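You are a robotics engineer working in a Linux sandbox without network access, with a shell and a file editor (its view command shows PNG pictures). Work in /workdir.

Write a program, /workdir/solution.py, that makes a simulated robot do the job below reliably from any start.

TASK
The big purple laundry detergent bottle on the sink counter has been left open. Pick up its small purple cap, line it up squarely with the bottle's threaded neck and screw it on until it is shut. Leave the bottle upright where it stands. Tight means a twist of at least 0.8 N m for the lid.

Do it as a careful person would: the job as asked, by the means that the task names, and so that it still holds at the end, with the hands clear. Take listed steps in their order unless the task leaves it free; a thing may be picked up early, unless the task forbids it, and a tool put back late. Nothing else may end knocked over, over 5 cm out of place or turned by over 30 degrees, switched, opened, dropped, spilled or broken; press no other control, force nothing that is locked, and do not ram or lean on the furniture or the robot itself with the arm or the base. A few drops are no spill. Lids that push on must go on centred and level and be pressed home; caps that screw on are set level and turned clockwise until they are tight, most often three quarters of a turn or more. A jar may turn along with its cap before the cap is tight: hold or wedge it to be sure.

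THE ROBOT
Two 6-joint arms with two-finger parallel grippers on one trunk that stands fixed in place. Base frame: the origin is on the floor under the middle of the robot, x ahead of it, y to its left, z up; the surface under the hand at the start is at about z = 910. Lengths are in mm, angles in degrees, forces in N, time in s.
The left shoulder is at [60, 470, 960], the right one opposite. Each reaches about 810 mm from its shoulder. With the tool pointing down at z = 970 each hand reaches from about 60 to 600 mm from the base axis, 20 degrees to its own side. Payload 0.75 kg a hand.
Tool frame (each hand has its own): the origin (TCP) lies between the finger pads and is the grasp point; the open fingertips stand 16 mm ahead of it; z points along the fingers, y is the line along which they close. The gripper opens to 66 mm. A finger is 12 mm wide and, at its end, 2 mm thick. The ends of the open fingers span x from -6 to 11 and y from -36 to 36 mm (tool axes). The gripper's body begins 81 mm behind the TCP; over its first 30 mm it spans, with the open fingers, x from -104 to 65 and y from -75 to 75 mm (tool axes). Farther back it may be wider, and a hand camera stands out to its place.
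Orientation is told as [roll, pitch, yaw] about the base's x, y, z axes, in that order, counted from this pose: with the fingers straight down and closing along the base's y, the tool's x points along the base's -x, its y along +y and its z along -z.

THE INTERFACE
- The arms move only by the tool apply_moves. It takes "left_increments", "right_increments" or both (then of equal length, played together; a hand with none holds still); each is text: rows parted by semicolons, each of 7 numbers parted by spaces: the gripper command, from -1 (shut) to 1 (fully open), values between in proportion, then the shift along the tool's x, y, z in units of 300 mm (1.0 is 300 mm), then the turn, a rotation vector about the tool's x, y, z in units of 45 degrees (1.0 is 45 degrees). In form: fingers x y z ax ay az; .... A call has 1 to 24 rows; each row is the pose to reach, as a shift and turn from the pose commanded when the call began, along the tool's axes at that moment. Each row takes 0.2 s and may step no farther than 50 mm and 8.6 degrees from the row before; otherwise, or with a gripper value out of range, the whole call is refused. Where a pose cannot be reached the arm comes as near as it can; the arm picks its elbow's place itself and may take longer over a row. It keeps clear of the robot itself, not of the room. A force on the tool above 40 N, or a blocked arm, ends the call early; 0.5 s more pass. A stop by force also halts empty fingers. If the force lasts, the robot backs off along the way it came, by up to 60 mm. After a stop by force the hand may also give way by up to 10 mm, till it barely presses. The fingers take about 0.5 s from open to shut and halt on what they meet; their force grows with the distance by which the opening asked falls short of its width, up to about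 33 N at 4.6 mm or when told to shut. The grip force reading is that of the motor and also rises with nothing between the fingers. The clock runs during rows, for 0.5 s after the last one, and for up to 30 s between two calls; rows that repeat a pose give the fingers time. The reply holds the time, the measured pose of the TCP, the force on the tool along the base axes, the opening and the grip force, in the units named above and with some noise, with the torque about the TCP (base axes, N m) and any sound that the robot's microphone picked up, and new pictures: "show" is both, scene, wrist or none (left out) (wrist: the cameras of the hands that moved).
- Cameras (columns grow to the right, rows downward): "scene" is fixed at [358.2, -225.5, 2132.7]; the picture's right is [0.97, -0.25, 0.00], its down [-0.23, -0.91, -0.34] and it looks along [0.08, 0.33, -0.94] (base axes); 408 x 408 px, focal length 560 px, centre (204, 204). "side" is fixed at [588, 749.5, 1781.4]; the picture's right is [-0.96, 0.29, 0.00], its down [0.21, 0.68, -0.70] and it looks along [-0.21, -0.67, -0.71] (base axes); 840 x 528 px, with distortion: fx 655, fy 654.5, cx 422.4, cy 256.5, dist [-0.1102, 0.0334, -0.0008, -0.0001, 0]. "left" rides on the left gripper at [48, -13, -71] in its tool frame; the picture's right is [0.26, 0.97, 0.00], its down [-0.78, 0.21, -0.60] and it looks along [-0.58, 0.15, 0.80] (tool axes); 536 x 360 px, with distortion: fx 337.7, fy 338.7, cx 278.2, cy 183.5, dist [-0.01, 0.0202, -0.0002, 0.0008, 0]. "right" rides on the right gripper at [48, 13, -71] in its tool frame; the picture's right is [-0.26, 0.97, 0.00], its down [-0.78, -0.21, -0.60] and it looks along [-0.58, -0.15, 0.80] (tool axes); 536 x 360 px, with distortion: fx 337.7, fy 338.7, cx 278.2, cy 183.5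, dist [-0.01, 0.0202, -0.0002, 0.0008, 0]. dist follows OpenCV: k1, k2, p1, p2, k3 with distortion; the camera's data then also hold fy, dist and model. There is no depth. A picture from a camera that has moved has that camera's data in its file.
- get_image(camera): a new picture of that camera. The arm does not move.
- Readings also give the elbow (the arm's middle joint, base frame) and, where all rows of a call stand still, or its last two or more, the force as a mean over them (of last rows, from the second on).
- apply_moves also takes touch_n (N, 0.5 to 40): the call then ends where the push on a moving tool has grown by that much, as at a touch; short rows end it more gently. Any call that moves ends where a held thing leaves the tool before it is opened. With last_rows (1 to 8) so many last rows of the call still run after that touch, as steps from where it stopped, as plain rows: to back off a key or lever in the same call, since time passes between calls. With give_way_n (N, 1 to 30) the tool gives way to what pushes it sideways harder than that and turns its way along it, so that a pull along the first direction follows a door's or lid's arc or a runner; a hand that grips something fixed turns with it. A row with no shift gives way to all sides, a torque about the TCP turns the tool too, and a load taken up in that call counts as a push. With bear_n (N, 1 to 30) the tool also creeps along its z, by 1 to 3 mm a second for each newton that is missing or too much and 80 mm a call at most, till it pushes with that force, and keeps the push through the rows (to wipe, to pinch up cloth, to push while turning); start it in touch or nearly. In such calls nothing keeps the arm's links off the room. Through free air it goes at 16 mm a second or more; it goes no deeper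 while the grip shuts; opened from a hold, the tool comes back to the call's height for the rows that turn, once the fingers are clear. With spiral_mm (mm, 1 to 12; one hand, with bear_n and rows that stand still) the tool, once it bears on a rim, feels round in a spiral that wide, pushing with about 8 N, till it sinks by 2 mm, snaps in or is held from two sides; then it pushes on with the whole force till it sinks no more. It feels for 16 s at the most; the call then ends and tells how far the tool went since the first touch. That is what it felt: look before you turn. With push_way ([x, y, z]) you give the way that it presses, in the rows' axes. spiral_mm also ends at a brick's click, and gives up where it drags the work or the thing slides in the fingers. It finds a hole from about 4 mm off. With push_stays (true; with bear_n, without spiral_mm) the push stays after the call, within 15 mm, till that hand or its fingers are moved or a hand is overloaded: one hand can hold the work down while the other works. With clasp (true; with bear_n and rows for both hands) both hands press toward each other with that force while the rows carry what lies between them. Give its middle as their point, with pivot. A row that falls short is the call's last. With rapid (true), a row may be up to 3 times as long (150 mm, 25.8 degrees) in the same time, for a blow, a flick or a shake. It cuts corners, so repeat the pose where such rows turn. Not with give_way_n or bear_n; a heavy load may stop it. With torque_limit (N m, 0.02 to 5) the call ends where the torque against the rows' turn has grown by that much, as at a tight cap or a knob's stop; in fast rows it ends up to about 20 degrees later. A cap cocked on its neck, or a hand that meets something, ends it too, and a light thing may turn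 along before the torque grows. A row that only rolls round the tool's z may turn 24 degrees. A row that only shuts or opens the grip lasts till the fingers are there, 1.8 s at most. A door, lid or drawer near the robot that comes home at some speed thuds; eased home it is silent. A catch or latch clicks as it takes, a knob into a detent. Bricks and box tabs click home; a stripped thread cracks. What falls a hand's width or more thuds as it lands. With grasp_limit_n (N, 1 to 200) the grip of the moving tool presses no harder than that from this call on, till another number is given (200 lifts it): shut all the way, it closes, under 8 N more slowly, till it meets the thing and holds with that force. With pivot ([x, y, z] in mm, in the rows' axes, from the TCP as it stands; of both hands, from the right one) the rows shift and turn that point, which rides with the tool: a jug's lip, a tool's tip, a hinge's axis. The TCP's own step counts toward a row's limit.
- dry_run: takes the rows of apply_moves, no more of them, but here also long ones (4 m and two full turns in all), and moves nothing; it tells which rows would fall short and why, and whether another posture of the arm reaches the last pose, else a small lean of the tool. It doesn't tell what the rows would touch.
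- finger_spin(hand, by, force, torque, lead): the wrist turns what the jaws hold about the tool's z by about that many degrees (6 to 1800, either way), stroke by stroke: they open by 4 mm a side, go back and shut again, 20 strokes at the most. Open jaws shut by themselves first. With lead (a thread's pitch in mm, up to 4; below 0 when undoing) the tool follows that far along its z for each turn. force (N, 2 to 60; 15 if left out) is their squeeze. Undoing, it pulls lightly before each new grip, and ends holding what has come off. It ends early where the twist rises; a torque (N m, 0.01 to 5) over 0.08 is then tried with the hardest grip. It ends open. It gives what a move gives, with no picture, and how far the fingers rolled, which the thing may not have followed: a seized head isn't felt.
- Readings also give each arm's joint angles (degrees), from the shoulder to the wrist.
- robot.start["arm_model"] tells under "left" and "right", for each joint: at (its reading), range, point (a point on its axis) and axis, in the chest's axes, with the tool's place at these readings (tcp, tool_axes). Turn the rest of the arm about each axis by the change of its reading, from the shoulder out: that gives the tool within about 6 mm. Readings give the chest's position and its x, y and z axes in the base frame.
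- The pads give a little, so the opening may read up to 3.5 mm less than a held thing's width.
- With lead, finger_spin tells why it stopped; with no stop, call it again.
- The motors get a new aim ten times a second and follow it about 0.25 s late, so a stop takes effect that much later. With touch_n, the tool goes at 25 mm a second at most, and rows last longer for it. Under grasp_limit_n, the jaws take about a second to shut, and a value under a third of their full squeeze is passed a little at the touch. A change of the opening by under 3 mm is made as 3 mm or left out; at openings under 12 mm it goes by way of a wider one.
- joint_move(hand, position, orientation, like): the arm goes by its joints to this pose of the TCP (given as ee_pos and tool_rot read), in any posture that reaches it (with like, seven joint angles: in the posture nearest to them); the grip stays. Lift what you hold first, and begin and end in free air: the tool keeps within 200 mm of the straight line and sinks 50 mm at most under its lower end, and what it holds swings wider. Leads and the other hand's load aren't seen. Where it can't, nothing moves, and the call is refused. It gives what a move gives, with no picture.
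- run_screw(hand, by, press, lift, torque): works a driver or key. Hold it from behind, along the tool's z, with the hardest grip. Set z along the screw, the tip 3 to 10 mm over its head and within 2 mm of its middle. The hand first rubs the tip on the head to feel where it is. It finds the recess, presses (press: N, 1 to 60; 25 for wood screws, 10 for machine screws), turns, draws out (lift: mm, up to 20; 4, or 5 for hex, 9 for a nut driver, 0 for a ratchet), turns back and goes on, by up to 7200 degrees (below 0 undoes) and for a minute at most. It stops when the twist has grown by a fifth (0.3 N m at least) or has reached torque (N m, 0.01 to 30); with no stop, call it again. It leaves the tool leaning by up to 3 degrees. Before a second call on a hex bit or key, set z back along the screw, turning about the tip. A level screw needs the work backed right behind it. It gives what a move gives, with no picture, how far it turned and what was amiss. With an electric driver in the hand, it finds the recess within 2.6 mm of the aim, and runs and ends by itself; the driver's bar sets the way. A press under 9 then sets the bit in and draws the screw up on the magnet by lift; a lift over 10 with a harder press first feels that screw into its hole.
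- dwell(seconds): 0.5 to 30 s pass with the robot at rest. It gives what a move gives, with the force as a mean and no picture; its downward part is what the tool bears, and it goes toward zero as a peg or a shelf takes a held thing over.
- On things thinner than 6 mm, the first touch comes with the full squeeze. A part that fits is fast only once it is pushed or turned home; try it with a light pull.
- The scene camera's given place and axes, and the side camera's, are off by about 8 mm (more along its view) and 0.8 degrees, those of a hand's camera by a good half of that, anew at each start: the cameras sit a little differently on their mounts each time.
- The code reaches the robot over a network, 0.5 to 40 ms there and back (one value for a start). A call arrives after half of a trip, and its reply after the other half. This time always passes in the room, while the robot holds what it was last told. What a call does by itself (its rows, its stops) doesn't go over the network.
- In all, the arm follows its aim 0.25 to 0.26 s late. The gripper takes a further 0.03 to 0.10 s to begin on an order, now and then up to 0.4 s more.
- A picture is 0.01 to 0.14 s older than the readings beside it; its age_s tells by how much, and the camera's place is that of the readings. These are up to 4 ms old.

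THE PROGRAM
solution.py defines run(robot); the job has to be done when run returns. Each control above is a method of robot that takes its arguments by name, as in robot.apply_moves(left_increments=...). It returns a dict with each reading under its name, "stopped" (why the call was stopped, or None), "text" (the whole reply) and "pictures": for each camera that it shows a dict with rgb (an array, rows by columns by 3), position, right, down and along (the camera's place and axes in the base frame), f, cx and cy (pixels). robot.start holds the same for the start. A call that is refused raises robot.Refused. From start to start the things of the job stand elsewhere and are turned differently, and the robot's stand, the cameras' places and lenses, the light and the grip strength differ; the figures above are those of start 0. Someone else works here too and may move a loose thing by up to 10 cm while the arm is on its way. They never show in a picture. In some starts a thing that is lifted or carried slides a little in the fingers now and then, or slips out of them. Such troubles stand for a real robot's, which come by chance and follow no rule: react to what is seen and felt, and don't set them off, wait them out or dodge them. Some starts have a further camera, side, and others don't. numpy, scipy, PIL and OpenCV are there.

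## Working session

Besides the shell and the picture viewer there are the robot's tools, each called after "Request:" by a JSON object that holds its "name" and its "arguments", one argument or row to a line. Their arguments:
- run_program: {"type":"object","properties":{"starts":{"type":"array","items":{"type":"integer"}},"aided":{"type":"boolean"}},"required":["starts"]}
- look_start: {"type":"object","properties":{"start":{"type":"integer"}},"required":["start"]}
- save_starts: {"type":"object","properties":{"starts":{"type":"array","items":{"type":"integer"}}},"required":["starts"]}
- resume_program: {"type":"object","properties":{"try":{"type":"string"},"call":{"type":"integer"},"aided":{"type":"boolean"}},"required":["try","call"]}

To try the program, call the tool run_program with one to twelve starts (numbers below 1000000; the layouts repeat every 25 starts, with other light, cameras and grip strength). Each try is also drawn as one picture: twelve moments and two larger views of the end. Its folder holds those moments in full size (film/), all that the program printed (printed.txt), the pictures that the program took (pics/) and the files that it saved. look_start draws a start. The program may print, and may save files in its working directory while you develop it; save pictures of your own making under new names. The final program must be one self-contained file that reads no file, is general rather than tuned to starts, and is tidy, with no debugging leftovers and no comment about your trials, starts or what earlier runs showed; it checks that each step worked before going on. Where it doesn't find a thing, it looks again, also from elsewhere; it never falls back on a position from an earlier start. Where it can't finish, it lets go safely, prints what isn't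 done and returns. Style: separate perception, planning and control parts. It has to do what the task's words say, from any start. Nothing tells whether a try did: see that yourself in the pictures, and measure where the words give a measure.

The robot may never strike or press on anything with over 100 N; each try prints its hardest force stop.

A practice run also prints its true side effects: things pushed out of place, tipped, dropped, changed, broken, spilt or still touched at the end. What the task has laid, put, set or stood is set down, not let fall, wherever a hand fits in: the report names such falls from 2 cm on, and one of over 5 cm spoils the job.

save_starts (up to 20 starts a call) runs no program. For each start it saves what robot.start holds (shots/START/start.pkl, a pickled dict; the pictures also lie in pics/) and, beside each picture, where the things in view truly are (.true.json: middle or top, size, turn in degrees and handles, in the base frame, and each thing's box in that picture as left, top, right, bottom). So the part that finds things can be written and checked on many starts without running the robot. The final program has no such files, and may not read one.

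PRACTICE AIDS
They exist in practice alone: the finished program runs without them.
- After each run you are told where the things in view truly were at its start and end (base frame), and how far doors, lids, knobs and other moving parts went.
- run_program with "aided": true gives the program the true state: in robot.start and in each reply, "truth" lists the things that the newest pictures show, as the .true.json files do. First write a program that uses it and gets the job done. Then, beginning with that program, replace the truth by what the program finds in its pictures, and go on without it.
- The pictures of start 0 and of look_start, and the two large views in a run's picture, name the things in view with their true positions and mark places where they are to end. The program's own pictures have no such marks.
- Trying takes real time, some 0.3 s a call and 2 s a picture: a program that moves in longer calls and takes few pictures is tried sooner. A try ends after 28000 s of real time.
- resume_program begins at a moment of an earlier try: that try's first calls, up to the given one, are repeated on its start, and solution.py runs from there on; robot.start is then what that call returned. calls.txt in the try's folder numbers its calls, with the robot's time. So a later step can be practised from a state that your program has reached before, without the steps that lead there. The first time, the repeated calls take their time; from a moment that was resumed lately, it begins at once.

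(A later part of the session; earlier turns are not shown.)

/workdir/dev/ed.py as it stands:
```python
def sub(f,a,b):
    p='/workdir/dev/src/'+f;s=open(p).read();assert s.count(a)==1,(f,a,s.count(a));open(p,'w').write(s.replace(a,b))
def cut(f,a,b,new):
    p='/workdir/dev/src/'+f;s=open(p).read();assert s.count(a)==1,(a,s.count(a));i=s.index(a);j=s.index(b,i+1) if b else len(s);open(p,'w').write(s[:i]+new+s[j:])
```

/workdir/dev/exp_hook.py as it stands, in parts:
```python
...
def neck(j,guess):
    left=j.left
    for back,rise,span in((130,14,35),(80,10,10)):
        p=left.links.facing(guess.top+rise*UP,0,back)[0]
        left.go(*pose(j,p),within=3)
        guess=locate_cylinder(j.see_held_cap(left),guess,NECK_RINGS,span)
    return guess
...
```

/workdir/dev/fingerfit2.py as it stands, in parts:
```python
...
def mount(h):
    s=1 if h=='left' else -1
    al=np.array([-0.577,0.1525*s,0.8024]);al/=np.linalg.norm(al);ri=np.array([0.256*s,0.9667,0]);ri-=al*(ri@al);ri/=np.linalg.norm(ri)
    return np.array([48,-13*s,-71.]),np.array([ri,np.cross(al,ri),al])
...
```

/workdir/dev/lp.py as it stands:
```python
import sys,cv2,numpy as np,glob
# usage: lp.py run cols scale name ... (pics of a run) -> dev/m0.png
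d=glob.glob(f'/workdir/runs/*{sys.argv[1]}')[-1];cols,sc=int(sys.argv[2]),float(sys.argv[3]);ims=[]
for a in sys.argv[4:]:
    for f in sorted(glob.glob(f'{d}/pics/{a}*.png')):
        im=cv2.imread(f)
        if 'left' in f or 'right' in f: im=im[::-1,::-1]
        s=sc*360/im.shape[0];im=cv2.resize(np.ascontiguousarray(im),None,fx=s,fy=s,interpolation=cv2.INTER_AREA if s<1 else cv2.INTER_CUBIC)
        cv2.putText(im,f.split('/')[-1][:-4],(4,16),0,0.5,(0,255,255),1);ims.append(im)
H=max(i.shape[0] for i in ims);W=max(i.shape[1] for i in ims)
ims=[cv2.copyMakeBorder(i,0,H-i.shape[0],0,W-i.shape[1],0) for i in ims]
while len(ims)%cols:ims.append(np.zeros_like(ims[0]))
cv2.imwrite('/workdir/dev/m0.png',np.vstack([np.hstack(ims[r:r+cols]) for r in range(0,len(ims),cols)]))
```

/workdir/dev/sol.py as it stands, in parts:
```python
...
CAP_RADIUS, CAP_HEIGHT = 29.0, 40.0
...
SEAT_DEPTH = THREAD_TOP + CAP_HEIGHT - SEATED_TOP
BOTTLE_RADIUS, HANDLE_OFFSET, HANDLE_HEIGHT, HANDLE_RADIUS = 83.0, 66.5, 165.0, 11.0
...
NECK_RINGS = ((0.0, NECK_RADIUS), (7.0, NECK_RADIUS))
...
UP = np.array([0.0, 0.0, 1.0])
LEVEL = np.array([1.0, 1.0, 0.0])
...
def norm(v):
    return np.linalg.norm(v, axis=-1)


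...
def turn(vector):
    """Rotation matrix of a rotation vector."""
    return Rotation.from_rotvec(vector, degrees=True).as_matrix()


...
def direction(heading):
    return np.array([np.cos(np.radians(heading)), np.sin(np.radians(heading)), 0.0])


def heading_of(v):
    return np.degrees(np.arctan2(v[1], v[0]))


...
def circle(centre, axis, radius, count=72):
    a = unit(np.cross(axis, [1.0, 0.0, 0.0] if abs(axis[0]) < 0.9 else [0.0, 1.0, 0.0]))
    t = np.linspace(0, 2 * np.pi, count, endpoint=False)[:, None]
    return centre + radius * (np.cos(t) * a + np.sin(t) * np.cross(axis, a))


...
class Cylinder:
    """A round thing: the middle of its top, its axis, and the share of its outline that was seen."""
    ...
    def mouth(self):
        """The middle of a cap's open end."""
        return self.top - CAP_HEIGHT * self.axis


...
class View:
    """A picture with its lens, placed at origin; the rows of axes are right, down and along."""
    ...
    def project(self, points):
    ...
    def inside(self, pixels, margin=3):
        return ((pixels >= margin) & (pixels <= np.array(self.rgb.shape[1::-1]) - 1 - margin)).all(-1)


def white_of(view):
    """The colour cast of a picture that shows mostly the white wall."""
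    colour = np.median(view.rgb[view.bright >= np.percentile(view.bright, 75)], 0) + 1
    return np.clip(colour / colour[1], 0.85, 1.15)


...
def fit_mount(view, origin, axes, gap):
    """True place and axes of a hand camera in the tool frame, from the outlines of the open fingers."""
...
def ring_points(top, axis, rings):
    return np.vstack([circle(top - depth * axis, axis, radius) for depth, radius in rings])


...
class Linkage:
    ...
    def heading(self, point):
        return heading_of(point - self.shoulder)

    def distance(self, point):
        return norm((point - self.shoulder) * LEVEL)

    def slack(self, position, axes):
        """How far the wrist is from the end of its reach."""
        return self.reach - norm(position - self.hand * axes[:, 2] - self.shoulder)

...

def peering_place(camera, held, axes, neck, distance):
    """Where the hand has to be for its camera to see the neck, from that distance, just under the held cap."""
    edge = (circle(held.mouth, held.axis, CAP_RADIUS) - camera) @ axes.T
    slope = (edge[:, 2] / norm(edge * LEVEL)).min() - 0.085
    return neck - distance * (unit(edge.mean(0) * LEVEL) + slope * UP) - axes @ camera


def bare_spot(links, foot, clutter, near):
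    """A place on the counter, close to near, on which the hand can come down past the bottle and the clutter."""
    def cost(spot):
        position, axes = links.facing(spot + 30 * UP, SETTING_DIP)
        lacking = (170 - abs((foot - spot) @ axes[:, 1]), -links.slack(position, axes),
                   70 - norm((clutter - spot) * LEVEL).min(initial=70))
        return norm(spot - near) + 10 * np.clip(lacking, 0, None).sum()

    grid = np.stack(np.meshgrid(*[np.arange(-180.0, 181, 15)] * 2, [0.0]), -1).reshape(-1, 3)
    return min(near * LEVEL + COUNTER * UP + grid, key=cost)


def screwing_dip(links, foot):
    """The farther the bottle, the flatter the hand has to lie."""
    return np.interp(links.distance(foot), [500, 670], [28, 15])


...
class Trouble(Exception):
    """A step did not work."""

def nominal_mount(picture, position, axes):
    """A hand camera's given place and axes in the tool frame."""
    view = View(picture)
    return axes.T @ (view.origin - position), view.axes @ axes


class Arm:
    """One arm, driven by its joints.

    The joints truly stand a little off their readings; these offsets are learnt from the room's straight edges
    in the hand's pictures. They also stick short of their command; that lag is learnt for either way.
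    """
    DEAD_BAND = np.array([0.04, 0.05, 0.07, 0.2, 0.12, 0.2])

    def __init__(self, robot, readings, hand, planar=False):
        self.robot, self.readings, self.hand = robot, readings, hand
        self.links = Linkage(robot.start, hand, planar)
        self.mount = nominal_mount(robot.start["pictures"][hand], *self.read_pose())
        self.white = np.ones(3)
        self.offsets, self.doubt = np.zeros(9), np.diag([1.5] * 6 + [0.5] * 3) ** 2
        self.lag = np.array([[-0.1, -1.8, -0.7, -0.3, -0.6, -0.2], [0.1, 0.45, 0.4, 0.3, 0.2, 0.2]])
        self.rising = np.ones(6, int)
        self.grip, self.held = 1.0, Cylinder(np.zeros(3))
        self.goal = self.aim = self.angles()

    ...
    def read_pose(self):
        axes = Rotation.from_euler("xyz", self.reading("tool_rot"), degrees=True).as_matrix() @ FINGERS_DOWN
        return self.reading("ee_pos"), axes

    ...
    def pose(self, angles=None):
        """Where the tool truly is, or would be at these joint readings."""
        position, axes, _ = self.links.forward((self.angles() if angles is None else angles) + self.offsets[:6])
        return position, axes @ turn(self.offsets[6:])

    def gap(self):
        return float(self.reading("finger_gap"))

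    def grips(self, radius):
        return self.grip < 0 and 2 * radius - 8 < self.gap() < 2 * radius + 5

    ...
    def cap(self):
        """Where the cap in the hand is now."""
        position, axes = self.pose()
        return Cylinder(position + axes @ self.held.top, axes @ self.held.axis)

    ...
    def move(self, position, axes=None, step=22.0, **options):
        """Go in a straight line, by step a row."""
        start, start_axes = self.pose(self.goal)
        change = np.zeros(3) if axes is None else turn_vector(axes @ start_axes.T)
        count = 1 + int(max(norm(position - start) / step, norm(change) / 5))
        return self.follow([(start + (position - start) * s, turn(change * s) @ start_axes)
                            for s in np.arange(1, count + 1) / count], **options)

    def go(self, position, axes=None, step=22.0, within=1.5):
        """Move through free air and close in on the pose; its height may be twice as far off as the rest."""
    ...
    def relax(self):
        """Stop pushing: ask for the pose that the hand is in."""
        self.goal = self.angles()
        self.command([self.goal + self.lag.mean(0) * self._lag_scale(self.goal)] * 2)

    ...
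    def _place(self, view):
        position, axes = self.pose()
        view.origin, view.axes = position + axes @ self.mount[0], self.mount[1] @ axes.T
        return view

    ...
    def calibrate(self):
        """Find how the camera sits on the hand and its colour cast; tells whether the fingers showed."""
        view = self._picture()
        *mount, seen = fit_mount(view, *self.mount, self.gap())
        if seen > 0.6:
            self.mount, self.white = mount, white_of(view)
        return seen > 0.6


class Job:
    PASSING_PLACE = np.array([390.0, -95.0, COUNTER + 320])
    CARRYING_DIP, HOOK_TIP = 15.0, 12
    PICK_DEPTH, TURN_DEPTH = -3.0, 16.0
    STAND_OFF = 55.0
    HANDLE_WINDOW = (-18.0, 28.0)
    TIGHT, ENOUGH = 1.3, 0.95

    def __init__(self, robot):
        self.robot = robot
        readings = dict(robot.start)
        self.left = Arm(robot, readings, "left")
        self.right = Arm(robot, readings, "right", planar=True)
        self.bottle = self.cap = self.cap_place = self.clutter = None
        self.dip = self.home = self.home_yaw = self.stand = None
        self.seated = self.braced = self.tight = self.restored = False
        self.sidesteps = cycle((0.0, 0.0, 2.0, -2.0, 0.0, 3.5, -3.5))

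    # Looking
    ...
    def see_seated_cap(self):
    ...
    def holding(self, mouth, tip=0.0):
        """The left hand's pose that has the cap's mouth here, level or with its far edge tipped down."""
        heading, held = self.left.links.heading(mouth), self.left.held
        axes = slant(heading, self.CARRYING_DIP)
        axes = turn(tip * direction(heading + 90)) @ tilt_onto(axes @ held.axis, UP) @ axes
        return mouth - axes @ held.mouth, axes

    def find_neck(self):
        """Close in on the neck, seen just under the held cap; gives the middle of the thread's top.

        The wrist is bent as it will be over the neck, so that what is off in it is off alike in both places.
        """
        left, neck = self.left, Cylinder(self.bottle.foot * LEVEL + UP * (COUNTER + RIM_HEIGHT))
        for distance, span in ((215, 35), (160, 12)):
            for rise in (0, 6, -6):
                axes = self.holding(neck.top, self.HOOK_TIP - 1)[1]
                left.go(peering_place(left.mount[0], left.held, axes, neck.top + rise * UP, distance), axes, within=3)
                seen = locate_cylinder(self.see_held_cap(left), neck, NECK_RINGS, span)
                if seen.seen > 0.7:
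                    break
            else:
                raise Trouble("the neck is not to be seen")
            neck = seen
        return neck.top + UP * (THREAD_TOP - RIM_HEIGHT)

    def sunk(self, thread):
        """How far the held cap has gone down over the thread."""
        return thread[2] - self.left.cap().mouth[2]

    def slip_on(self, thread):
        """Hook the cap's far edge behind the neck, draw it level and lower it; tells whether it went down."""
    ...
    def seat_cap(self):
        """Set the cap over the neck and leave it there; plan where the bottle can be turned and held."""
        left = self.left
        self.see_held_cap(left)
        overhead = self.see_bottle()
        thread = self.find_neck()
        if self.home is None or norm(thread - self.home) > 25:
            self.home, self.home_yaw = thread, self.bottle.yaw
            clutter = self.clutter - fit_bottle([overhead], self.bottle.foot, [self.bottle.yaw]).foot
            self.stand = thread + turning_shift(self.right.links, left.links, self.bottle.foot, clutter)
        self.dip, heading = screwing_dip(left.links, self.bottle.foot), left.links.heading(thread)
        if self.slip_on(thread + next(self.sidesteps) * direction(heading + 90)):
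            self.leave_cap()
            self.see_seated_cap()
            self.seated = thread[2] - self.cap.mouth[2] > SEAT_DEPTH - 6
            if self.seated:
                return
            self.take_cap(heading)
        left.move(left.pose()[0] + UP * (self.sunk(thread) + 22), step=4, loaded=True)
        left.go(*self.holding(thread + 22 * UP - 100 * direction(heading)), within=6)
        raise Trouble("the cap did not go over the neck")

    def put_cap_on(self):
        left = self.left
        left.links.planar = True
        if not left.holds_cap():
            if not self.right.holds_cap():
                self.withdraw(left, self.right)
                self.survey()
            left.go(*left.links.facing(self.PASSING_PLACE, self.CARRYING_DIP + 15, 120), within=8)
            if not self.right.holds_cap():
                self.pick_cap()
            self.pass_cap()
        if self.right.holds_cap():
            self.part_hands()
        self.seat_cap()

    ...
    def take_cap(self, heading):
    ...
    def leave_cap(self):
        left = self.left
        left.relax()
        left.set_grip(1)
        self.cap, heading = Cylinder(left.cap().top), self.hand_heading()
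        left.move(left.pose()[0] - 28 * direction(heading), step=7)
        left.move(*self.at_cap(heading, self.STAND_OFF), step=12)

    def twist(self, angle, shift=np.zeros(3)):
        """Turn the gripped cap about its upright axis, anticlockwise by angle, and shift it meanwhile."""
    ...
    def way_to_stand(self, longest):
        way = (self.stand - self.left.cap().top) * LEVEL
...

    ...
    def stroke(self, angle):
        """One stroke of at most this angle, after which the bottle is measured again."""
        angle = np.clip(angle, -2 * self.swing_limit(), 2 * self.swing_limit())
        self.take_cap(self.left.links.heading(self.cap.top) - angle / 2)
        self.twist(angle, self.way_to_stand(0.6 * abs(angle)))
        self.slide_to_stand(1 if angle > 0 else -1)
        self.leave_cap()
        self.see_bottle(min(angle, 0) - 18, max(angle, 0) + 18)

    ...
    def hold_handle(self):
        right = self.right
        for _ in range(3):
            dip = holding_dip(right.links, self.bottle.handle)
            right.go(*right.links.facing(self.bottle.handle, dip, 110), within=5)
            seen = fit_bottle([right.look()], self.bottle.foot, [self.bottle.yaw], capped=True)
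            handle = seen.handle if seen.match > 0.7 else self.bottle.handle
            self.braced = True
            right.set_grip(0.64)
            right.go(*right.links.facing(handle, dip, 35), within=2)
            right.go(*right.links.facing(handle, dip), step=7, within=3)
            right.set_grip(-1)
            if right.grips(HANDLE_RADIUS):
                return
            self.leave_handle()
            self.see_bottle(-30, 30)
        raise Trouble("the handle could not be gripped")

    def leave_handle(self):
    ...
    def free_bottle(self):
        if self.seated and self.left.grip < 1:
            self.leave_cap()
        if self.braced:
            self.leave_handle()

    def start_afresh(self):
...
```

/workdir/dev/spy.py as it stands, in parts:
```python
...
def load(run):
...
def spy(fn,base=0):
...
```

```bash
cd /workdir; awk '/^== 85 present/,/^== 119 stroke/' runs/037_start304/out.txt | grep -v '^l \|^g ' | cut -c1-175
```

```text
== 85 present_handle
== 85 stroke -254.2
#86 t131 l n10 p[614.6, 175.1, 1182.8] ypr[ 5.1 22.2 -1.2] F[-16  15 -10] T[-0.16, -0.1, -0.35] g65.9/0 q[ 40  27  52 -53  55  59] 
#87 t132 l n1 p[614.6, 175.0, 1183.0] ypr[ 5.2 22.2 -1.2] F[-14  15  -9] T[-0.2, -0.07, -0.31] g65.9/0 q[ 40  27  52 -53  55  59] show=wrist
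v 87 left seated [ 664.8  181.8 1201.3] moved[-1.4  0.6  0.3] tilt[-0.  0.] seen 0.98 err[-3.2  0.8  2.3]
#88 t133 l n4 p[638.2, 177.0, 1183.1] ypr[ 5.1 19.3 -1.3] F[-19  13  -8] T[-0.02, 0.36, 0.31] g65.9/0 q[ 38  30  48 -54  52  59] 
#89 t135 l n6 p[667.9, 181.4, 1184.0] ypr[ 5.1 15.7 -1. ] F[-21  14  -9] T[-0.01, 0.24, 0.23] g65.9/0 q[ 36  36  41 -56  50  57] 
#90 t136 l n1 p[668.8, 181.5, 1183.8] ypr[ 5.  15.3 -0.8] F[-14  10   0] T[0.03, -0.08, -0.11] g55.5/33 q[ 36  36  41 -56  50  58] 
#91 t142 l n24 p[649.6, 166.2, 1193.1] ypr[-50.9  13.6  -0.1] F[-20   6  -6] T[0.08, -0.22, 0.32] g55.5/33 q[ 18  28  53  56  39 -57] 
#92 t143 l n4 p[648.7, 163.8, 1193.5] ypr[-56.2  13.6   0.2] F[-21   7  -6] T[0.14, -0.25, 0.35] g55.5/33 q[ 17  31  48  59  46 -60] 
#93 t145 l n7 p[646.9, 160.1, 1193.4] ypr[-45.9  13.6   0.3] F[24 -3  5] T[0.09, 0.25, -0.35] g55.5/33 q[ 21  26  57  50  32 -52] 
#94 t147 l n7 p[643.8, 151.2, 1192.6] ypr[-56.2  13.7   0. ] F[-22   8  -6] T[0.13, -0.15, 0.37] g54.8/33 q[ 18  31  49  58  44 -59] 
#95 t148 l n2 p[644.8, 152.9, 1192.7] ypr[-55.9  13.8  -0.1] F[-14   4  -9] T[-0.41, -0.1, 0.24] g54.8/33 q[ 18  31  48  58  45 -59] 
#96 t148 l n1 p[645.5, 153.8, 1193.0] ypr[-55.7  13.8   0.4] F[5 0 1] T[0.01, 0.25, -0.36] g65.9/1 q[ 18  31  48  58  44 -59] 
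#97 t150 l n7 p[633.5, 181.7, 1193.9] ypr[-55.7  13.9   0.4] F[25 -6  6] T[0.08, -0.07, 0.12] g65.9/1 q[ 16  26  57  62  45 -65] 
#98 t152 l n5 p[616.1, 202.7, 1194.2] ypr[-55.9  19.7   0.4] F[21 -5  7] T[-0.2, -0.2, 0.33] g65.9/1 q[ 14  22  59  55  50 -60] 
#99 t153 r n4 p[477.2, 7.7, 1123.9] ypr[49.2 44.1 -0.3] F[-18 -17 -12] T[0.19, -0.3, -0.05] g65.9/0 q[49 29 47  0 58  0] 
#100 t154 r n1 p[477.3, 7.7, 1124.0] ypr[49.2 44.  -0.3] F[-16 -17 -12] T[0.21, -0.25, -0.06] g65.9/0 q[49 29 47  0 58  0] show=wrist
T 100 lau [653, 174, 1051] y136 t0 lid [653, 173, 1182] y175 t0 rel 39
v 100 bottle [654.2 170.5 913. ] yaw 134 match 0.70 err[ 1.2 -3.5  3. ] -2
v 100 bottle [654.2 170.5 913. ] yaw 134 match 0.70 err[ 1.2 -3.5  3. ] -2
== 101 stroke -261.9
#102 t158 l n18 p[588.2, 142.6, 1184.7] ypr[ 3.4 22.  -1.2] F[-15  17  -9] T[-0.19, -0.08, -0.36] g65.9/0 q[ 44  26  53 -55  57  61] 
#103 t159 l n1 p[588.2, 142.6, 1184.8] ypr[ 3.4 22.  -1.2] F[-14  16  -9] T[-0.18, -0.11, -0.33] g65.9/0 q[ 44  26  53 -55  57  61] show=wrist
T 103 lau [653, 173, 1051] y136 t0 lid [653, 173, 1179] y-162 t0 rel 62
v 103 left seated [ 650.5  173.7 1201.3] moved[25.7 12.   7.4] tilt[0. 0.] seen 0.93 err[-2.5  0.7  2.3]
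#104 t161 l n6 p[621.1, 166.8, 1182.3] ypr[ 3.3 19.  -0.8] F[-1 -1  4] T[0.01, 0.33, 0.28] g65.9/0 q[ 40  27  54 -56  51  61] 
#105 t162 l n3 p[623.4, 168.8, 1183.4] ypr[ 3.4 18.8 -1. ] F[-14  10  -6] T[0.18, 0.13, 0.38] g65.9/0 q[ 40  27  53 -56  51  61] 
#106 t163 l n3 p[623.2, 170.9, 1188.9] ypr[ 3.7 18.7 -1.2] F[-1  0 -7] T[0.03, -0.26, -0.27] g65.9/0 q[ 40  27  52 -56  51  60] 
#107 t164 l n3 p[623.2, 171.0, 1188.9] ypr[ 3.8 18.6 -1.4] F[ 17 -15   7] T[0.11, 0.19, 0.25] g65.9/0 q[ 40  27  52 -56  51  61] 
#108 t166 l n3 p[623.3, 170.8, 1184.4] ypr[ 3.7 18.8 -1.3] F[ 18 -17   8] T[0.04, 0.32, 0.3] g65.9/0 q[ 40  27  53 -56  51  61] 
#109 t167 l n6 p[654.0, 172.6, 1183.8] ypr[ 3.2 15.3 -0.8] F[-17  12  -6] T[-0.01, 0.27, 0.31] g65.9/0 q[ 38  32  47 -58  48  60] 
#110 t169 l n1 p[654.6, 172.9, 1185.1] ypr[ 3.3 15.3 -0.9] F[-22  17  -4] T[0.05, -0.21, -0.27] g54.0/33 q[ 37  33  46 -58  48  60] 
#111 t174 l n24 p[646.3, 157.8, 1189.8] ypr[-52.   13.8  -0.1] F[-20   6   0] T[0.26, -0.13, 0.33] g54.0/33 q[ 19  29  53  56  40 -58] 
#112 t176 l n6 p[644.3, 152.5, 1190.2] ypr[-61.8  13.4  -0.2] F[-23   6  -2] T[0.21, -0.03, 0.43] g54.0/33 q[ 16  35  43  62  52 -62] 
#113 t177 l n2 p[644.2, 152.7, 1190.3] ypr[-61.8  13.6  -0.2] F[-23   5  -7] T[-0.47, -0.1, 0.14] g54.0/33 q[ 16  35  42  61  52 -61] 
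#114 t177 l n1 p[643.8, 152.4, 1190.6] ypr[-61.9  13.5  -0.2] F[ 8 -3  2] T[0.17, 0.02, 0.0] g65.9/0 q[ 16  35  42  61  52 -62] 
#115 t179 l n7 p[630.9, 177.5, 1189.3] ypr[-61.7  13.4  -0.3] F[25 -7  7] T[0.2, 0.09, -0.15] g65.9/0 q[ 14  29  53  66  52 -68] 
#116 t181 l n5 p[618.6, 200.0, 1189.0] ypr[-61.6  19.9  -0.3] F[21 -5  4] T[-0.22, -0.16, 0.26] g65.9/0 q[ 13  26  53  58  57 -62] 
#117 t182 r n3 p[464.1, -7.4, 1123.4] ypr[49.2 44.8 -0.3] F[16 19  9] T[-0.3, 0.16, -0.02] g65.9/0 q[49 24 55  0 56 -1] 
#118 t183 r n1 p[464.0, -7.4, 1123.5] ypr[49.2 44.8 -0.3] F[16 18  8] T[-0.21, 0.1, -0.02] g65.9/0 q[49 24 55  0 56 -1] show=wrist
T 118 lau [641, 148, 1051] y96 t0 lid [641, 148, 1179] y130 t0 rel 34
v 118 bottle [644.8 145.4 913. ] yaw 96 match 0.77 err[ 3.8 -2.6  3. ] 0
v 118 bottle [648.5 147.3 913. ] yaw 98 match 0.78 err[ 7.5 -0.7  3. ] 2
== 119 stroke -226.6
```

```bash
cd /workdir; cat > dev/rise.py <<'E'
import sys,re,glob,numpy as np
for run in sys.argv[1:]:
  for dn in sorted(glob.glob(f'/workdir/runs/{run}_start*'),key=lambda s:int(s.split('start')[-1])):
    t=open(dn+'/out.txt').read();out=[]
    for part in re.split(r'\n== \d+ ',t):
        if not part.startswith(('stroke','hard_stroke')): continue
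        z=[float(a) for a,g in re.findall(r'^#\d+ t\d+ l n\d+ p\[[^,]*,[^,]*, ([^\]]*)\].* g(\d+\.\d)/',part,re.M) if 50<float(g)<60]
        if z: out.append('%+.0f/%+.0f'%(min(z)-z[0],max(z)-z[0]))
    h=re.findall(r'=> sunk \S+ held (\[.*?\])',t)
    print(dn.split('/')[-1],h[-1].split()[0] if h else '',' '.join(out))
E
python3 dev/rise.py 031 037; cat dev/slides.py | head -30; python3 dev/slides.py 037 | cut -c1-200
```

```text
031_start25 [-28.4 +0/+6 +0/+7 +0/+7 +0/+6 +0/+6 -1/+4 -8/+0 -1/+0 -0/+0
031_start26 [-29.3 +0/+3 +0/+3 +0/+3 +0/+3 +0/+4 +0/+4 +0/+4 +0/+4 +0/+2 +0/+3
031_start28 [-26.7 +0/+16 +0/+18 +0/+18 +0/+18 +0/+18 +0/+12 +0/+10 -19/+0 -18/+0 -1/+1
031_start30 [-24.4 -10/+0 -12/+0 -12/+0 -12/+0 -12/+0 -11/+0 -6/+0 -11/+0 -11/+0 -7/+0 -3/+0
031_start31 [-26.4 +0/+9 +0/+10 +0/+10 +0/+9 +0/+10 +0/+10 +0/+10 +0/+5 +0/+10 +0/+10 -0/+1
031_start32 [-25.7 +0/+3 +0/+2 +0/+3 +0/+2 +0/+3 +0/+3 +0/+3 +0/+2 +0/+2 +0/+3 +0/+1 -1/+0
031_start33 [-29. -6/+0 -6/+0 -6/+0 -6/+0 -5/+0 -5/+0 -6/+0 -5/+0 -3/+0 -5/+0
031_start37 [-26.5 -8/+0 -9/+0 -9/+0 -9/+0 -8/+0 -8/+0 -8/+0 -4/+0 -8/+0 -6/+0 -0/+1
031_start39 [-14. +0/+1 +0/+2 +0/+1 +0/+2 +0/+2 +0/+2 +0/+1 +0/+2 +0/+2 +0/+2 +0/+1
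031_start40 [-27.6 -3/+0 -4/+0 -4/+0 -4/+0 -3/+0 -3/+0 -3/+0 -3/+0 -2/+0 -2/+0 -1/+0
031_start41 [-23.5 +0/+5 +0/+5 +0/+6 +0/+6 +0/+6 +0/+6 +0/+6 +0/+6 +0/+3 -1/+3 +0/+3 -0/+1
031_start44 [-23.3 +0/+2 +0/+1 +0/+1 +0/+1 +0/+2 +0/+1 +0/+1 -2/+0 -1/+0 -0/+0
037_start202 [-27.6 +0/+13 +0/+13 +0/+13 +0/+14 +0/+11 +0/+7 -14/+0 -4/+0
037_start204 [-15.8 +0/+7 +0/+6 +0/+6 +0/+6 +0/+7 +0/+7 +0/+7 +0/+4 +0/+7 +0/+4 -2/+0
037_start217 [-28.9 -12/+0 -14/+0 -14/+0 -14/+0 -13/+0 -5/+0 -8/+0 +0/+13 +0/+12 -2/+2
037_start219 [-19.3 +0/+2 +0/+2 +0/+1 +0/+1 +0/+1 +0/+1 +0/+1 -2/+0 -1/+0 +0/+1
037_start302 [-29. +0/+14 +0/+14 +0/+13 +0/+12 +0/+13 +0/+8 -14/+0 -3/+0
037_start304 [-25.6 +0/+10 +0/+5 +0/+6 +0/+6 +0/+6 +0/+7 +0/+7 +0/+7 +0/+4 +0/+4 +0/+7 +0/+3 -1/+1
037_start305 [-28.1 -12/+0 -12/+0 -12/+0 -12/+0 -11/+0 -10/+0 -5/+0 +0/+12 +0/+11 +0/+7 -0/+2
037_start307 [-25.6 +0/+3 +0/+3 +0/+2 +0/+2 +0/+3 +0/+3 +0/+3 +0/+1 +0/+3 +0/+3 +0/+1 -1/+1
037_start312 [-16.5 -9/+0 -9/+0 -9/+0 -9/+0 -8/+0 -8/+0 -7/+0 -4/+0 -8/+0 -7/+0
037_start316 [-24.9 +0/+5 +0/+5 +0/+6 +0/+5 +0/+6 +0/+6 +0/+6 +0/+6 -1/+4 +0/+4 -0/+3
037_start319 [-30.4 +0/+2 +0/+2 +0/+1 +0/+1 +0/+1 +0/+1 +0/+1 -2/+0 -1/+0 +0/+1
037_start321 [-15.5 -4/+0 -5/+0 -5/+0 -5/+0 -4/+0 -3/+0 -2/+2 +0/+4 +0/+5 +0/+2 -1/+0
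import sys,glob,pickle,numpy as np
sys.path.insert(0,'/workdir/dev');import sol,lib
for dn in sorted(sum([glob.glob(f'/workdir/runs/{r}_start*') for r in sys.argv[1:]],[]),key=lambda s:int(s.split('start')[-1])):
    d=pickle.load(open(dn+'/spy.pkl','rb'));L=d['log'];out=[];t0=None;path=0
    seat=min([n for n,k in d['states'] if k=='present_handle'] or [999]);fits={(f['n'],f['cam']):f for f in d['fits'] if f['kind']=='cap'}
    for i,r in enumerate(L[:seat]):
        if 'left_ee_pos' not in r: continue
        g={h:45<r[h+'_finger_gap']<59 and r[h+'_grip_force']>15 for h in('left','right')}
        h='left' if g['left'] else 'right' if g['right'] else None
        if not h: continue
        p=np.array(r[h+'_ee_pos'])
        if t0 is None: t0=r['t'];last=p
        path+=np.linalg.norm(p-last);last=p
        f=fits.get((i,h))
        if f:
            cam=f['axes']@(f['top']-20*f['axis']-f['origin']);up=f['axes']@f['axis']
            out.append((h[0],round(r['t']-t0),round(path/100),-cam[1]*0.966-cam[0]*(0.26 if h=='right' else -0.26)))
    s='';prev={}
    for h,t,p,v in out:
        if h not in prev or abs(v-prev[h])>2.5: s+=f' {h}@{t}s/{p}dm:{v:.0f}';prev[h]=v
    if s.count('l@')>1 or '-a' in sys.argv: print(dn.split('/')[-1][:3],dn.split('start')[-1]+':'+s,end=' | ')
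037 204: r@12s/5dm:31 l@38s/9dm:1 l@47s/10dm:9 l@62s/12dm:12 | 037 219: r@11s/4dm:24 l@42s/9dm:4 l@50s/9dm:9 | 037 312: r@11s/4dm:26 l@39s/8dm:3 l@54s/11dm:9 | 037 321: r@11s/5dm:25 l@40s/9dm:-1 l@48s
```

```bash
cd /workdir; for s in 202 219; do ls runs/036_start$s/pics/*.png | xargs -n1 basename | tr '\n' ' ' | sed 's/.png//g' | cut -c1-620; echo; done
```

```text
000_left 000_right 000_scene 000_side 001_scene 004_left 005_left 009_right 011_right 013_left 016_left 018_left 019_scene 023_right 025_right 027_right 039_right 040_left 043_left 045_left 058_left 060_right 061_scene 063_left 067_left 076_left 083_left 085_right 086_scene 088_left 090_left 095_left 102_left 107_left 110_left 126_right 127_scene 129_left 144_right 145_scene 147_left 162_right 163_scene 165_left 177_right 178_scene 180_left 194_right 195_scene 197_right 220_left 252_right 253_scene 255_left 269_right 270_scene 272_left 282_right 283_scene 284_left 

000_left 000_right 000_scene 000_side 001_scene 004_left 005_left 009_right 011_right 013_left 016_left 018_left 019_scene 023_right 026_right 030_right 041_right 042_left 045_left 050_left 063_left 065_right 067_scene 069_left 072_left 080_left 087_left 089_right 090_scene 092_left 094_left 100_left 107_left 112_left 115_left 130_right 131_scene 133_left 148_right 149_scene 151_left 163_right 164_scene 166_left 178_right 179_scene 181_left 193_right 194_scene 196_left 207_right 208_scene 210_right 230_left 263_right 264_scene 266_left 278_right 279_scene 281_left 292_right 293_scene 294_left 296_left 316_right 3
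```

```bash
cd /workdir; python3 dev/lp.py 036_start202 4 0.62 067 076 083 095; cp dev/m0.png dev/m1.png; python3 dev/lp.py 036_start219 4 0.62 072 080 087 100; python3 -c "
import cv2,numpy as np
cv2.imwrite('/workdir/dev/m0.png',np.vstack([cv2.imread('/workdir/dev/m1.png'),cv2.imread('/workdir/dev/m0.png')]))"; sed -n 76,84p runs/036_start202/calls.txt | tr '\n' ';'; sed -n 80,88p runs/036_start219/calls.txt| tr '\n' ';'; cat dev/hover.py | head -20; python3 dev/hover.py 037 | cut -c1-220
```

```text
76 114.2 s apply_moves;77 116.6 s apply_moves;78 117.7 s apply_moves;79 118.4 s apply_moves;80 120.8 s apply_moves;81 122.9 s apply_moves;82 125.2 s apply_moves;83 127.8 s apply_moves;84 128.5 s apply_moves;80 123.3 s apply_moves;81 124.5 s apply_moves;82 125.2 s apply_moves;83 127.6 s apply_moves;84 129.7 s apply_moves;85 131.8 s apply_moves;86 134.3 s apply_moves;87 135.1 s apply_moves;88 136.1 s apply_moves;import sys,re,glob,pickle,numpy as np
sys.path.insert(0,'/workdir/dev');import sol
np.set_printoptions(precision=1,suppress=True,linewidth=200)
for dn in sorted(glob.glob(f'/workdir/runs/{sys.argv[1]}_start*'),key=lambda s:int(s.split('start')[-1])):
    d=pickle.load(open(dn+'/spy.pkl','rb'));txt=open(dn+'/out.txt').read()
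    for a,b,ok in zip(re.findall(r'== (\d+) slip_on',txt),*zip(*re.findall(r'=> (\d+) slip_on (\d)',txt))) if '=> sunk' in txt else ():
        a,b=int(a),int(b);F=d['fits'];necks=[f for f in F if f['kind']=='neck' and f['n']<=a][-2:]
        caps=[f for f in F if f['kind']=='cap' and a<f['n']<b-1 and f['cam']=='left'];c=caps[-1]
        B=np.r_[c['T']['laundry detergent']['centre'][:2],1162];h=sol.heading_of(B-[60,470,0]);M=np.array([sol.direction(h),sol.direction(h+90),sol.UP])
        ce=lambda f:M@(f['top']-20*f['axis']-f['T']['lid']['centre'])
        held=[[f for f in F if f['kind']=='cap' and f['n']==n['n']][-1] for n in necks]
        mouth=M@(np.array(c['T']['lid']['centre'])-20*c['axis']-B-31*sol.UP)
        print(dn.split('_')[-1],ok,'true mouth',mouth,'own',M@(c['top']-40*c['axis']-necks[1]['top']-31*sol.UP),'neck err',*[M@(n['top']-B) for n in necks],'cap err',*[ce(f) for f in held+[c]],'tip %.0f'%(57.3*(M@c['axis'])[0]))
start202 1 true mouth [ 5.1  1.6 12.4] own [ 4.6  0.6 13.6] neck err [-3.8 -6.9  3.6] [-4.8 -7.4  3.5] cap err [-4.8 -6.9  3.2] [-4.4 -7.6  3.5] [-5.3 -8.4  4.6] tip 12
start204 1 true mouth [3.5 0.8 9. ] own [ 3.  -0.1  9.1] neck err [-2.8  0.7  2.5] [-3.3  0.7  2.7] cap err [-4.3  0.   1.8] [-4.   0.6  2.2] [-3.7 -0.2  2.8] tip 2
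start217 1 true mouth [ 4.2 -1.6 15.5] own [ 4.9  0.1 15. ] neck err [-5.8  1.6  0.7] [-0.5  3.4  0.1] cap err [0.3 3.1 0. ] [-0.4  3.5 -0.1] [ 0.3  5.1 -0.4] tip 12
start219 1 true mouth [ 7.3 -3.5 15.4] own [ 5.6 -0.7 13.9] neck err [2.9 3.2 6.2] [2.5 3.6 5.4] cap err [1.2 4.8 3.8] [1.  5.2 3.5] [0.8 6.3 3.9] tip 12
start302 1 true mouth [ 4.4  1.  13.4] own [ 4.5 -0.4 13.7] neck err [-8.  -7.6  3.3] [-6.4 -8.1  3.7] cap err [-6.8 -6.8  3.2] [-6.  -7.9  3.6] [-6.4 -9.5  4. ] tip 12
start304 1 true mouth [ 4.2  1.3 13.2] own [ 5.   1.1 14. ] neck err [-1.7 -0.6  1.9] [-2.7 -0.6  1.8] cap err [-2.7 -0.4  1.3] [-2.7 -0.1  1.7] [-1.9 -0.8  2.5] tip 9
start305 1 true mouth [ 7.2 -1.1 16.4] own [ 5.5  0.2 14.5] neck err [ 3.2 -4.9  0.1] [ 2.4 -4.6 -0.3] cap err [ 1.3 -3.7 -0.4] [ 1.  -2.9 -0.8] [ 0.7 -3.2 -2.2] tip 12
start307 1 true mouth [ 4.9  0.2 15.4] own [ 4.9  0.  14.9] neck err [-2.1 -3.5  1.5] [-3.1 -3.1  1. ] cap err [-3.1 -2.8  1. ] [-3.6 -2.8  0.8] [-3.  -3.3  0.5] tip 12
start312 1 true mouth [6.1 1.3 8.2] own [5.7 0.4 7.3] neck err [ 2.1 -3.   1.3] [ 1.5 -3.2  1.2] cap err [ 1.4 -3.8  0.8] [ 1.3 -3.3  0.9] [ 1.2 -4.1  0.3] tip 8
start316 1 true mouth [ 4.5 -0.4 14.3] own [ 4.5 -0.  14.1] neck err [8.1 2.7 2.7] [7.2 2.6 2.8] cap err [6.7 2.6 2.9] [7.3 2.5 2.2] [7.2 2.9 2.6] tip 10
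start319 1 true mouth [ 0.7 -3.3 16.4] own [ 4.9 -0.5 14.9] neck err [-3.1 -2.3  3.4] [-3.3 -3.6  3.5] cap err [ 0.4 -0.3  2.8] [1.3 0.5 2.4] [ 0.9 -0.8  2. ] tip 12
start321 1 true mouth [ 5.8  0.4 14.4] own [ 4.9  0.7 14. ] neck err [-4.2 -4.  -0.3] [-4.4 -4.8 -0.4] cap err [-4.8 -4.3 -0.7] [-5.1 -4.2 -0.7] [-5.3 -4.5 -0.8] tip 12
```

View /workdir/dev/m0.png

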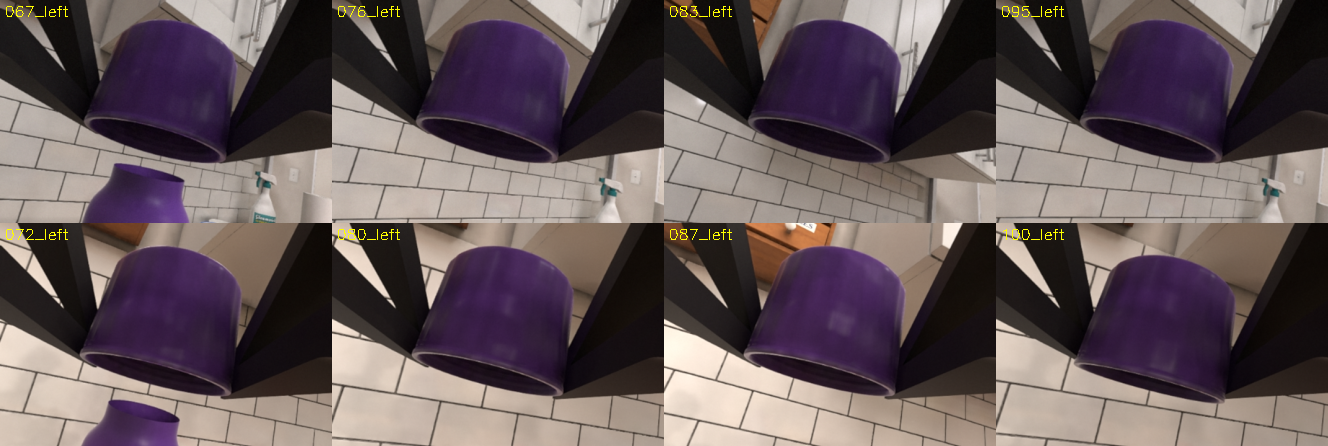

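```bash
cd /workdir; grep -E '^#(17[89]|18[0-2]|19[89]|20[0-9]|22[0-9]) |^! |^== (19|20|22)' runs/037_start217/out.txt | cut -c1-200; grep -h -o -E 'g5[0-9]\.[0-9]/[0-9]+' runs/03[17]_start*/out.txt | sed 's/.*\///' | sort -n | uniq -c | tr '\n' ';'
```

```text
#178 t290 r n8 p[560.6, 134.6, 1070.7] ypr[50.5  1.3 -3.7] F[-26 -28  -3] T[0.18, -0.29, 0.01] g54.0/0 q[50 58 31  1  2 -5] 
#179 t290 r n1 p[560.1, 134.9, 1070.7] ypr[50.5  1.3 -3.5] F[-23 -19   0] T[0.07, -0.14, -0.18] g20.9/33 q[50 58 31  3  2 -6] 
#180 t292 l n9 p[559.0, 191.6, 1184.3] ypr[-29.4  24.   -0.3] F[ 3 -2  3] T[0.22, 0.31, -0.01] g66.0/0 q[29  6 82  1 26 -1] 
! 180 STOP stopped in row 5 (right hand): the force on the tool passed its limit at 40 N (the readings are from after the stop); the commanded pose is now the measured one
#181 t294 l n5 p[551.4, 183.9, 1200.7] ypr[-18.6  21.7  -0.2] F[-14  12 -10] T[-0.18, -0.18, -0.21] g66.0/0 q[ 36   6  80 -32  31  35] 
#182 t295 l n3 p[555.8, 187.4, 1193.3] ypr[-21.6  22.4  -0.2] F[ 4 -4  7] T[0.21, 0.26, 0.14] g66.0/0 q[ 34   6  81 -24  28  26] 
== 192 hard_stroke -13.1 4.0
#198 t318 l n6 p[606.7, 163.0, 1186.5] ypr[-14.4  17.   -0.2] F[-16  12  -6] T[0.05, 0.26, 0.23] g66.0/0 q[ 36  17  70 -46  29  48] 
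#199 t319 l n1 p[607.1, 163.3, 1186.9] ypr[-14.5  16.9  -0.3] F[-11   6   0] T[0.17, 0.34, 0.37] g55.1/33 q[ 36  17  70 -45  29  48] 
#200 t320 r n2 p[560.9, 133.7, 1070.4] ypr[50.5  1.2 -3.3] F[ 1 -1  0] T[-0.21, 0.35, -0.02] g20.9/33 q[ 50  57  32   6   2 -10] 
! 200 STOP stopped in row 2 (right hand): the force on the tool passed its limit at 40 N (the readings are from after the stop); the commanded pose is now the measured one
#201 t321 l n4 p[605.3, 164.5, 1186.4] ypr[-18.3  16.9  -0.6] F[ 22 -16   4] T[0.18, 0.34, 0.62] g55.1/33 q[ 34  16  72 -38  25  41] 
#202 t322 r n3 p[559.1, 135.2, 1070.8] ypr[50.7  1.2 -3.7] F[-21 -11   0] T[0.43, -0.35, -0.17] g20.9/33 q[ 50  57  32   7   2 -11] 
#203 t324 l n4 p[605.4, 164.9, 1185.9] ypr[-21.8  17.3  -0.6] F[ 23 -18   3] T[0.16, 0.23, 0.68] g55.0/33 q[ 32  15  72 -27  22  29] 
#204 t325 r n3 p[557.7, 136.2, 1070.9] ypr[50.9  1.2 -3.6] F[-19  -7   0] T[0.32, -0.45, -0.09] g20.9/33 q[ 50  57  32   8   2 -11] 
#205 t326 l n4 p[606.2, 164.5, 1185.2] ypr[-25.8  17.6  -0.5] F[ 22 -16   6] T[0.13, 0.34, 0.77] g55.0/33 q[ 31  15  73 -13  20  14] 
#206 t327 r n3 p[557.4, 135.6, 1070.6] ypr[51.   1.6 -3.4] F[-35  -9   0] T[0.14, -0.12, 0.15] g20.9/32 q[ 50  57  32  12   2 -15] 
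#207 t329 l n4 p[606.5, 165.5, 1184.6] ypr[-29.8  17.7  -0.1] F[ 22 -15   4] T[0.39, 0.07, 0.89] g54.5/31 q[29 15 73  3 20 -3] 
#208 t330 r n3 p[556.9, 136.0, 1070.5] ypr[51.   1.5 -3.6] F[-2  4  1] T[-0.62, 0.37, 0.16] g20.9/33 q[ 51  57  32  10   2 -14] 
#209 t331 l n4 p[606.6, 166.0, 1183.4] ypr[-33.6  18.   -0.1] F[-12   2  -1] T[0.23, -0.15, 1.23] g54.5/31 q[ 27  15  72  17  21 -18] 
#220 t345 l n2 p[606.5, 165.7, 1178.6] ypr[-52.6  19.8  -0.7] F[ 6 -4  1] T[-0.22, -0.43, 0.59] g54.0/29 q[ 20  20  64  52  41 -56] 
#221 t346 l n1 p[606.4, 165.5, 1179.0] ypr[-52.7  19.7  -0.8] F[ 0 -1  0] T[0.06, -0.06, 0.1] g66.0/0 q[ 20  20  64  52  41 -56] 
#222 t348 l n7 p[586.2, 189.4, 1185.9] ypr[-52.7  19.4  -0.9] F[21 -7  7] T[0.02, -0.2, 0.27] g66.0/0 q[ 18  15  72  56  42 -60] 
#223 t349 l n5 p[573.1, 213.5, 1179.7] ypr[-52.5  25.6  -0.3] F[16 -4  4] T[-0.14, -0.2, 0.21] g66.0/0 q[ 16  12  73  48  47 -55] 
== 223 leave_handle
#224 t350 r n2 p[554.9, 137.5, 1070.1] ypr[51.1  1.4 -3.1] F[15  5 -5] T[0.01, -0.02, 0.05] g20.8/33 q[ 51  57  33  13   2 -16] 
#225 t351 r n1 p[554.5, 137.5, 1072.6] ypr[51.2  1.1 -2.3] F[13  5 -6] T[-0.23, 0.3, 0.07] g53.8/0 q[ 51  57  33  13   2 -16] 
#226 t353 r n8 p[520.9, 100.6, 1097.8] ypr[50.9 -0.7 -1.8] F[19 25  0] T[-0.25, 0.24, -0.01] g53.8/0 q[ 51  40  60   1 -11  -2] 
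#227 t355 r n5 p[479.4, 53.2, 1084.6] ypr[51.6  0.1 -2.4] F[16 18 -2] T[-0.33, 0.19, 0.07] g53.8/0 q[ 51  28  84  -1 -22  -1] 
#228 t356 r n1 p[479.3, 53.0, 1084.3] ypr[51.6  0.3 -2.4] F[11 14 -5] T[0.2, -0.24, 0.0] g65.8/0 q[ 51  28  84  -1 -22  -1] 
== 228 put_back
#229 t359 r n11 p[423.5, -5.1, 1137.2] ypr[55.  42.8 -3.6] F[-12 -18 -13] T[0.29, -0.12, 0.03] g65.8/0 q[52 18 64  0 51 -4] 
    154 0;     16 29;     17 30;     92 31;    465 32;   1303 33;     55 34;
```

```bash
cd /workdir; cp -r dev/src dev/src_v5; python3 - <<'E'
import sys;sys.path.insert(0,'dev')
from ed import *
cut('3_planning.py','def peering_place(','def bare_spot(','''def peering_pose(links, camera, held, axes, neck, distance):
    """The pose, tilted like axes, from which the camera sees the neck at that distance just under the held cap.

    The camera is a view placed in the tool frame. It sits askew, so when the cap hangs low in the picture
    there is still room under it farther to the left.
    """
    edge = (circle(held.mouth, held.axis, CAP_RADIUS) - camera.origin) @ axes.T
    slope = (edge[:, 2] / norm(edge * LEVEL)).min() - 0.085
    for aside in range(0, 31, 3):
        ahead = axes @ camera.origin + distance * (direction(heading_of(edge.mean(0)) + aside) + slope * UP)
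        if camera.inside(camera.project(ring_points(ahead, UP, NECK_RINGS) @ axes), 12).all():
            break
    swing = turn(-UP * np.degrees(np.arcsin(ahead @ direction(links.heading(neck) + 90) / links.distance(neck))))
    return neck - swing @ ahead, swing @ axes


''')
sub('5_job.py','''        for distance, span in ((215, 35), (160, 12)):
            for rise in (0, 6, -6):
                axes = self.holding(neck.top, self.HOOK_TIP - 1)[1]
                left.go(peering_place(left.mount[0], left.held, axes, neck.top + rise * UP, distance), axes, within=3)
''','''        for distance, span in ((215, 35), (160, 12)):
            for rise in (0, 6, -6):
                axes = self.holding(neck.top, self.HOOK_TIP - 1)[1]
                left.go(*peering_pose(left.links, left.camera, left.held, axes, neck.top + rise * UP, distance),
                        within=3)
''')
cut('4_arm.py','def nominal_mount(','class Arm:','')
sub('4_arm.py','''        self.mount = nominal_mount(robot.start["pictures"][hand], *self.read_pose())
''','''        self.camera = View(robot.start["pictures"][hand])
        position, axes = self.read_pose()
        self.camera.origin, self.camera.axes = (self.camera.origin - position) @ axes, self.camera.axes @ axes
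''')
sub('4_arm.py','''    """One arm, driven by its joints.
''','''    """One arm, driven by its joints; its camera and the cap that it holds are kept in the tool frame.
''')
sub('4_arm.py','position + axes @ self.mount[0], self.mount[1] @ axes.T','position + axes @ self.camera.origin, self.camera.axes @ axes.T')
sub('4_arm.py','''        *mount, seen = fit_mount(view, *self.mount, self.gap())
        if seen > 0.6:
            self.mount, self.white = mount, white_of(view)
''','''        origin, axes, seen = fit_mount(view, self.camera.origin, self.camera.axes, self.gap())
        if seen > 0.6:
            self.camera.origin, self.camera.axes, self.white = origin, axes, white_of(view)
''')
sub('5_job.py','TIGHT, ENOUGH = 1.3, 0.95','TIGHT, ENOUGH = 1.4, 0.95')
sub('5_job.py','''        self.dip = self.home = self.home_yaw = self.stand = None
''','''        self.dip = self.home = self.home_yaw = self.stand = self.thread = None
''')
sub('5_job.py','''        self.sidesteps = cycle((0.0, 0.0, 2.0, -2.0, 0.0, 3.5, -3.5))
''','''        self.sidesteps = cycle(((0, 0), (1, 0), (0, 2.5), (0, -2.5), (3.5, 0), (-3, 0), (2, 4), (2, -4)))
''')
cut('5_job.py','''        self.dip, heading = screwing_dip(''','    def put_cap_on(self):','''        self.dip, heading = screwing_dip(left.links, self.bottle.foot), left.links.heading(thread)
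        farther, aside = next(self.sidesteps)
        self.thread = thread + farther * direction(heading) + aside * direction(heading + 90)
        self.seated = self.slip_on(self.thread)
        if self.seated:
            self.leave_cap()
            self.see_seated_cap()
            if thread[2] - self.cap.mouth[2] > SEAT_DEPTH - 6:
                return
            self.take_cap(heading)
            self.seated = False
        raise Trouble("the cap did not go over the neck")

    def lift_off(self):
        """Take the cap that is not seated straight up from the neck, and back."""
        left, thread, self.thread = self.left, self.thread, None
        left.move(left.pose()[0] + UP * (self.sunk(thread) + 22), step=4, loaded=True)
        left.go(*self.holding(thread + 22 * UP - 100 * direction(left.links.heading(thread))), within=6)

''')
sub('5_job.py','''        left = self.left
        left.links.planar = True
''','''        left = self.left
        if self.seated:
            return
        left.links.planar = True
''')
sub('5_job.py','''        if self.seated and self.left.grip < 1:
            self.leave_cap()
''','''        if self.seated and self.left.grip < 1:
            self.leave_cap()
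        if not self.seated and self.thread is not None:
            self.lift_off()
''')
sub('5_job.py','self.twist(angle, self.way_to_stand(0.6 * abs(angle)))','self.twist(angle, self.way_to_stand(0.6 * abs(angle)) - self.PRESS * UP)')
sub('5_job.py','PICK_DEPTH, TURN_DEPTH = -3.0, 16.0','PICK_DEPTH, TURN_DEPTH, PRESS = -3.0, 16.0, 3.0')
sub('5_job.py','''            if right.grips(HANDLE_RADIUS):
                return
            self.leave_handle()''','''            if right.grips(HANDLE_RADIUS):
                right.relax()
                return
            self.leave_handle()''')
E
grep -n 'mount' dev/src/*.py | cut -c1-150; bash dev/build.sh; python3 - <<'E'
import sys;sys.path.insert(0,'/workdir/dev')
import spy,sol,pickle,numpy as np
from sol import *
class R: pass
r=R();r.start=spy.load('037_start204')[0];j=Job(r);L=j.left;neck=np.array([667,181,1162.])
for x,t in((-28,11.5),(-24,14),(-20,18),(-16,21.7),(-12,25),(-8,29)):
    L.held=Cylinder(np.array([x,0,-1.]),np.array([-np.cos(np.radians(t)),0,-np.sin(np.radians(t))]))
    for d in(215,160):
        a=j.holding(neck,11)[1];p,ax=peering_pose(L.links,L.camera,L.held,a,neck,d)
        px=L.camera.project((ring_points(neck,UP,NECK_RINGS)-p)@ax);m=p+ax@L.held.mouth
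        print(x,d,p.round(),'head %.1f vs %.1f dip %.0f'%(heading_of(ax[:,1])-90,L.links.heading(p),np.degrees(np.arcsin(-ax[2,2]))),px.min(0).round(),px.max(0).round(),'mouth gap %.0f'%norm((m-neck)*LEVEL),'z %.0f'%m[2],'slack %.0f'%L.links.slack(p,ax))
E
```

```text
dev/src/2_perception.py:85:def fit_mount(view, origin, axes, gap):
dev/src/4_arm.py:185:        origin, axes, seen = fit_mount(view, self.camera.origin, self.camera.axes, self.gap())
-28 215 [ 544.  222. 1200.] head -27.1 vs -27.1 dip 22 [263.  46.] [349.  82.] mouth gap 128 z 1187 slack 117
-28 160 [ 596.  204. 1195.] head -26.4 vs -26.4 dip 22 [248.  37.] [366.  86.] mouth gap 73 z 1182 slack 78
-24 215 [ 544.  222. 1211.] head -27.1 vs -27.1 dip 25 [264.  36.] [351.  74.] mouth gap 128 z 1194 slack 101
-24 160 [ 596.  204. 1202.] head -26.4 vs -26.4 dip 25 [250.  25.] [367.  78.] mouth gap 73 z 1185 slack 66
-20 215 [ 545.  222. 1224.] head -27.1 vs -27.1 dip 29 [265.  28.] [351.  70.] mouth gap 127 z 1203 slack 79
-20 160 [ 597.  203. 1210.] head -26.4 vs -26.4 dip 29 [251.  16.] [367.  74.] mouth gap 72 z 1189 slack 47
-16 215 [ 534.  177. 1249.] head -31.7 vs -31.7 dip 33 [359.  14.] [453.  63.] mouth gap 133 z 1224 slack 40
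-16 160 [ 587.  129. 1227.] head -32.9 vs -32.9 dip 33 [441.   1.] [610.  76.] mouth gap 95 z 1202 slack 3
-12 215 [ 530.  130. 1278.] head -35.9 vs -35.9 dip 36 [462. -33.] [583.  35.] mouth gap 147 z 1249 slack -8
-12 160 [ 587.  129. 1248.] head -32.9 vs -32.9 dip 36 [445. -53.] [612.  42.] mouth gap 96 z 1219 slack -22
-8 215 [ 529.  130. 1314.] head -36.0 vs -36.0 dip 40 [461. -82.] [577.  -0.] mouth gap 149 z 1281 slack -48
-8 160 [ 587.  128. 1273.] head -33.0 vs -33.0 dip 40 [ 445. -105.] [603.   8.] mouth gap 97 z 1240 slack -52
```

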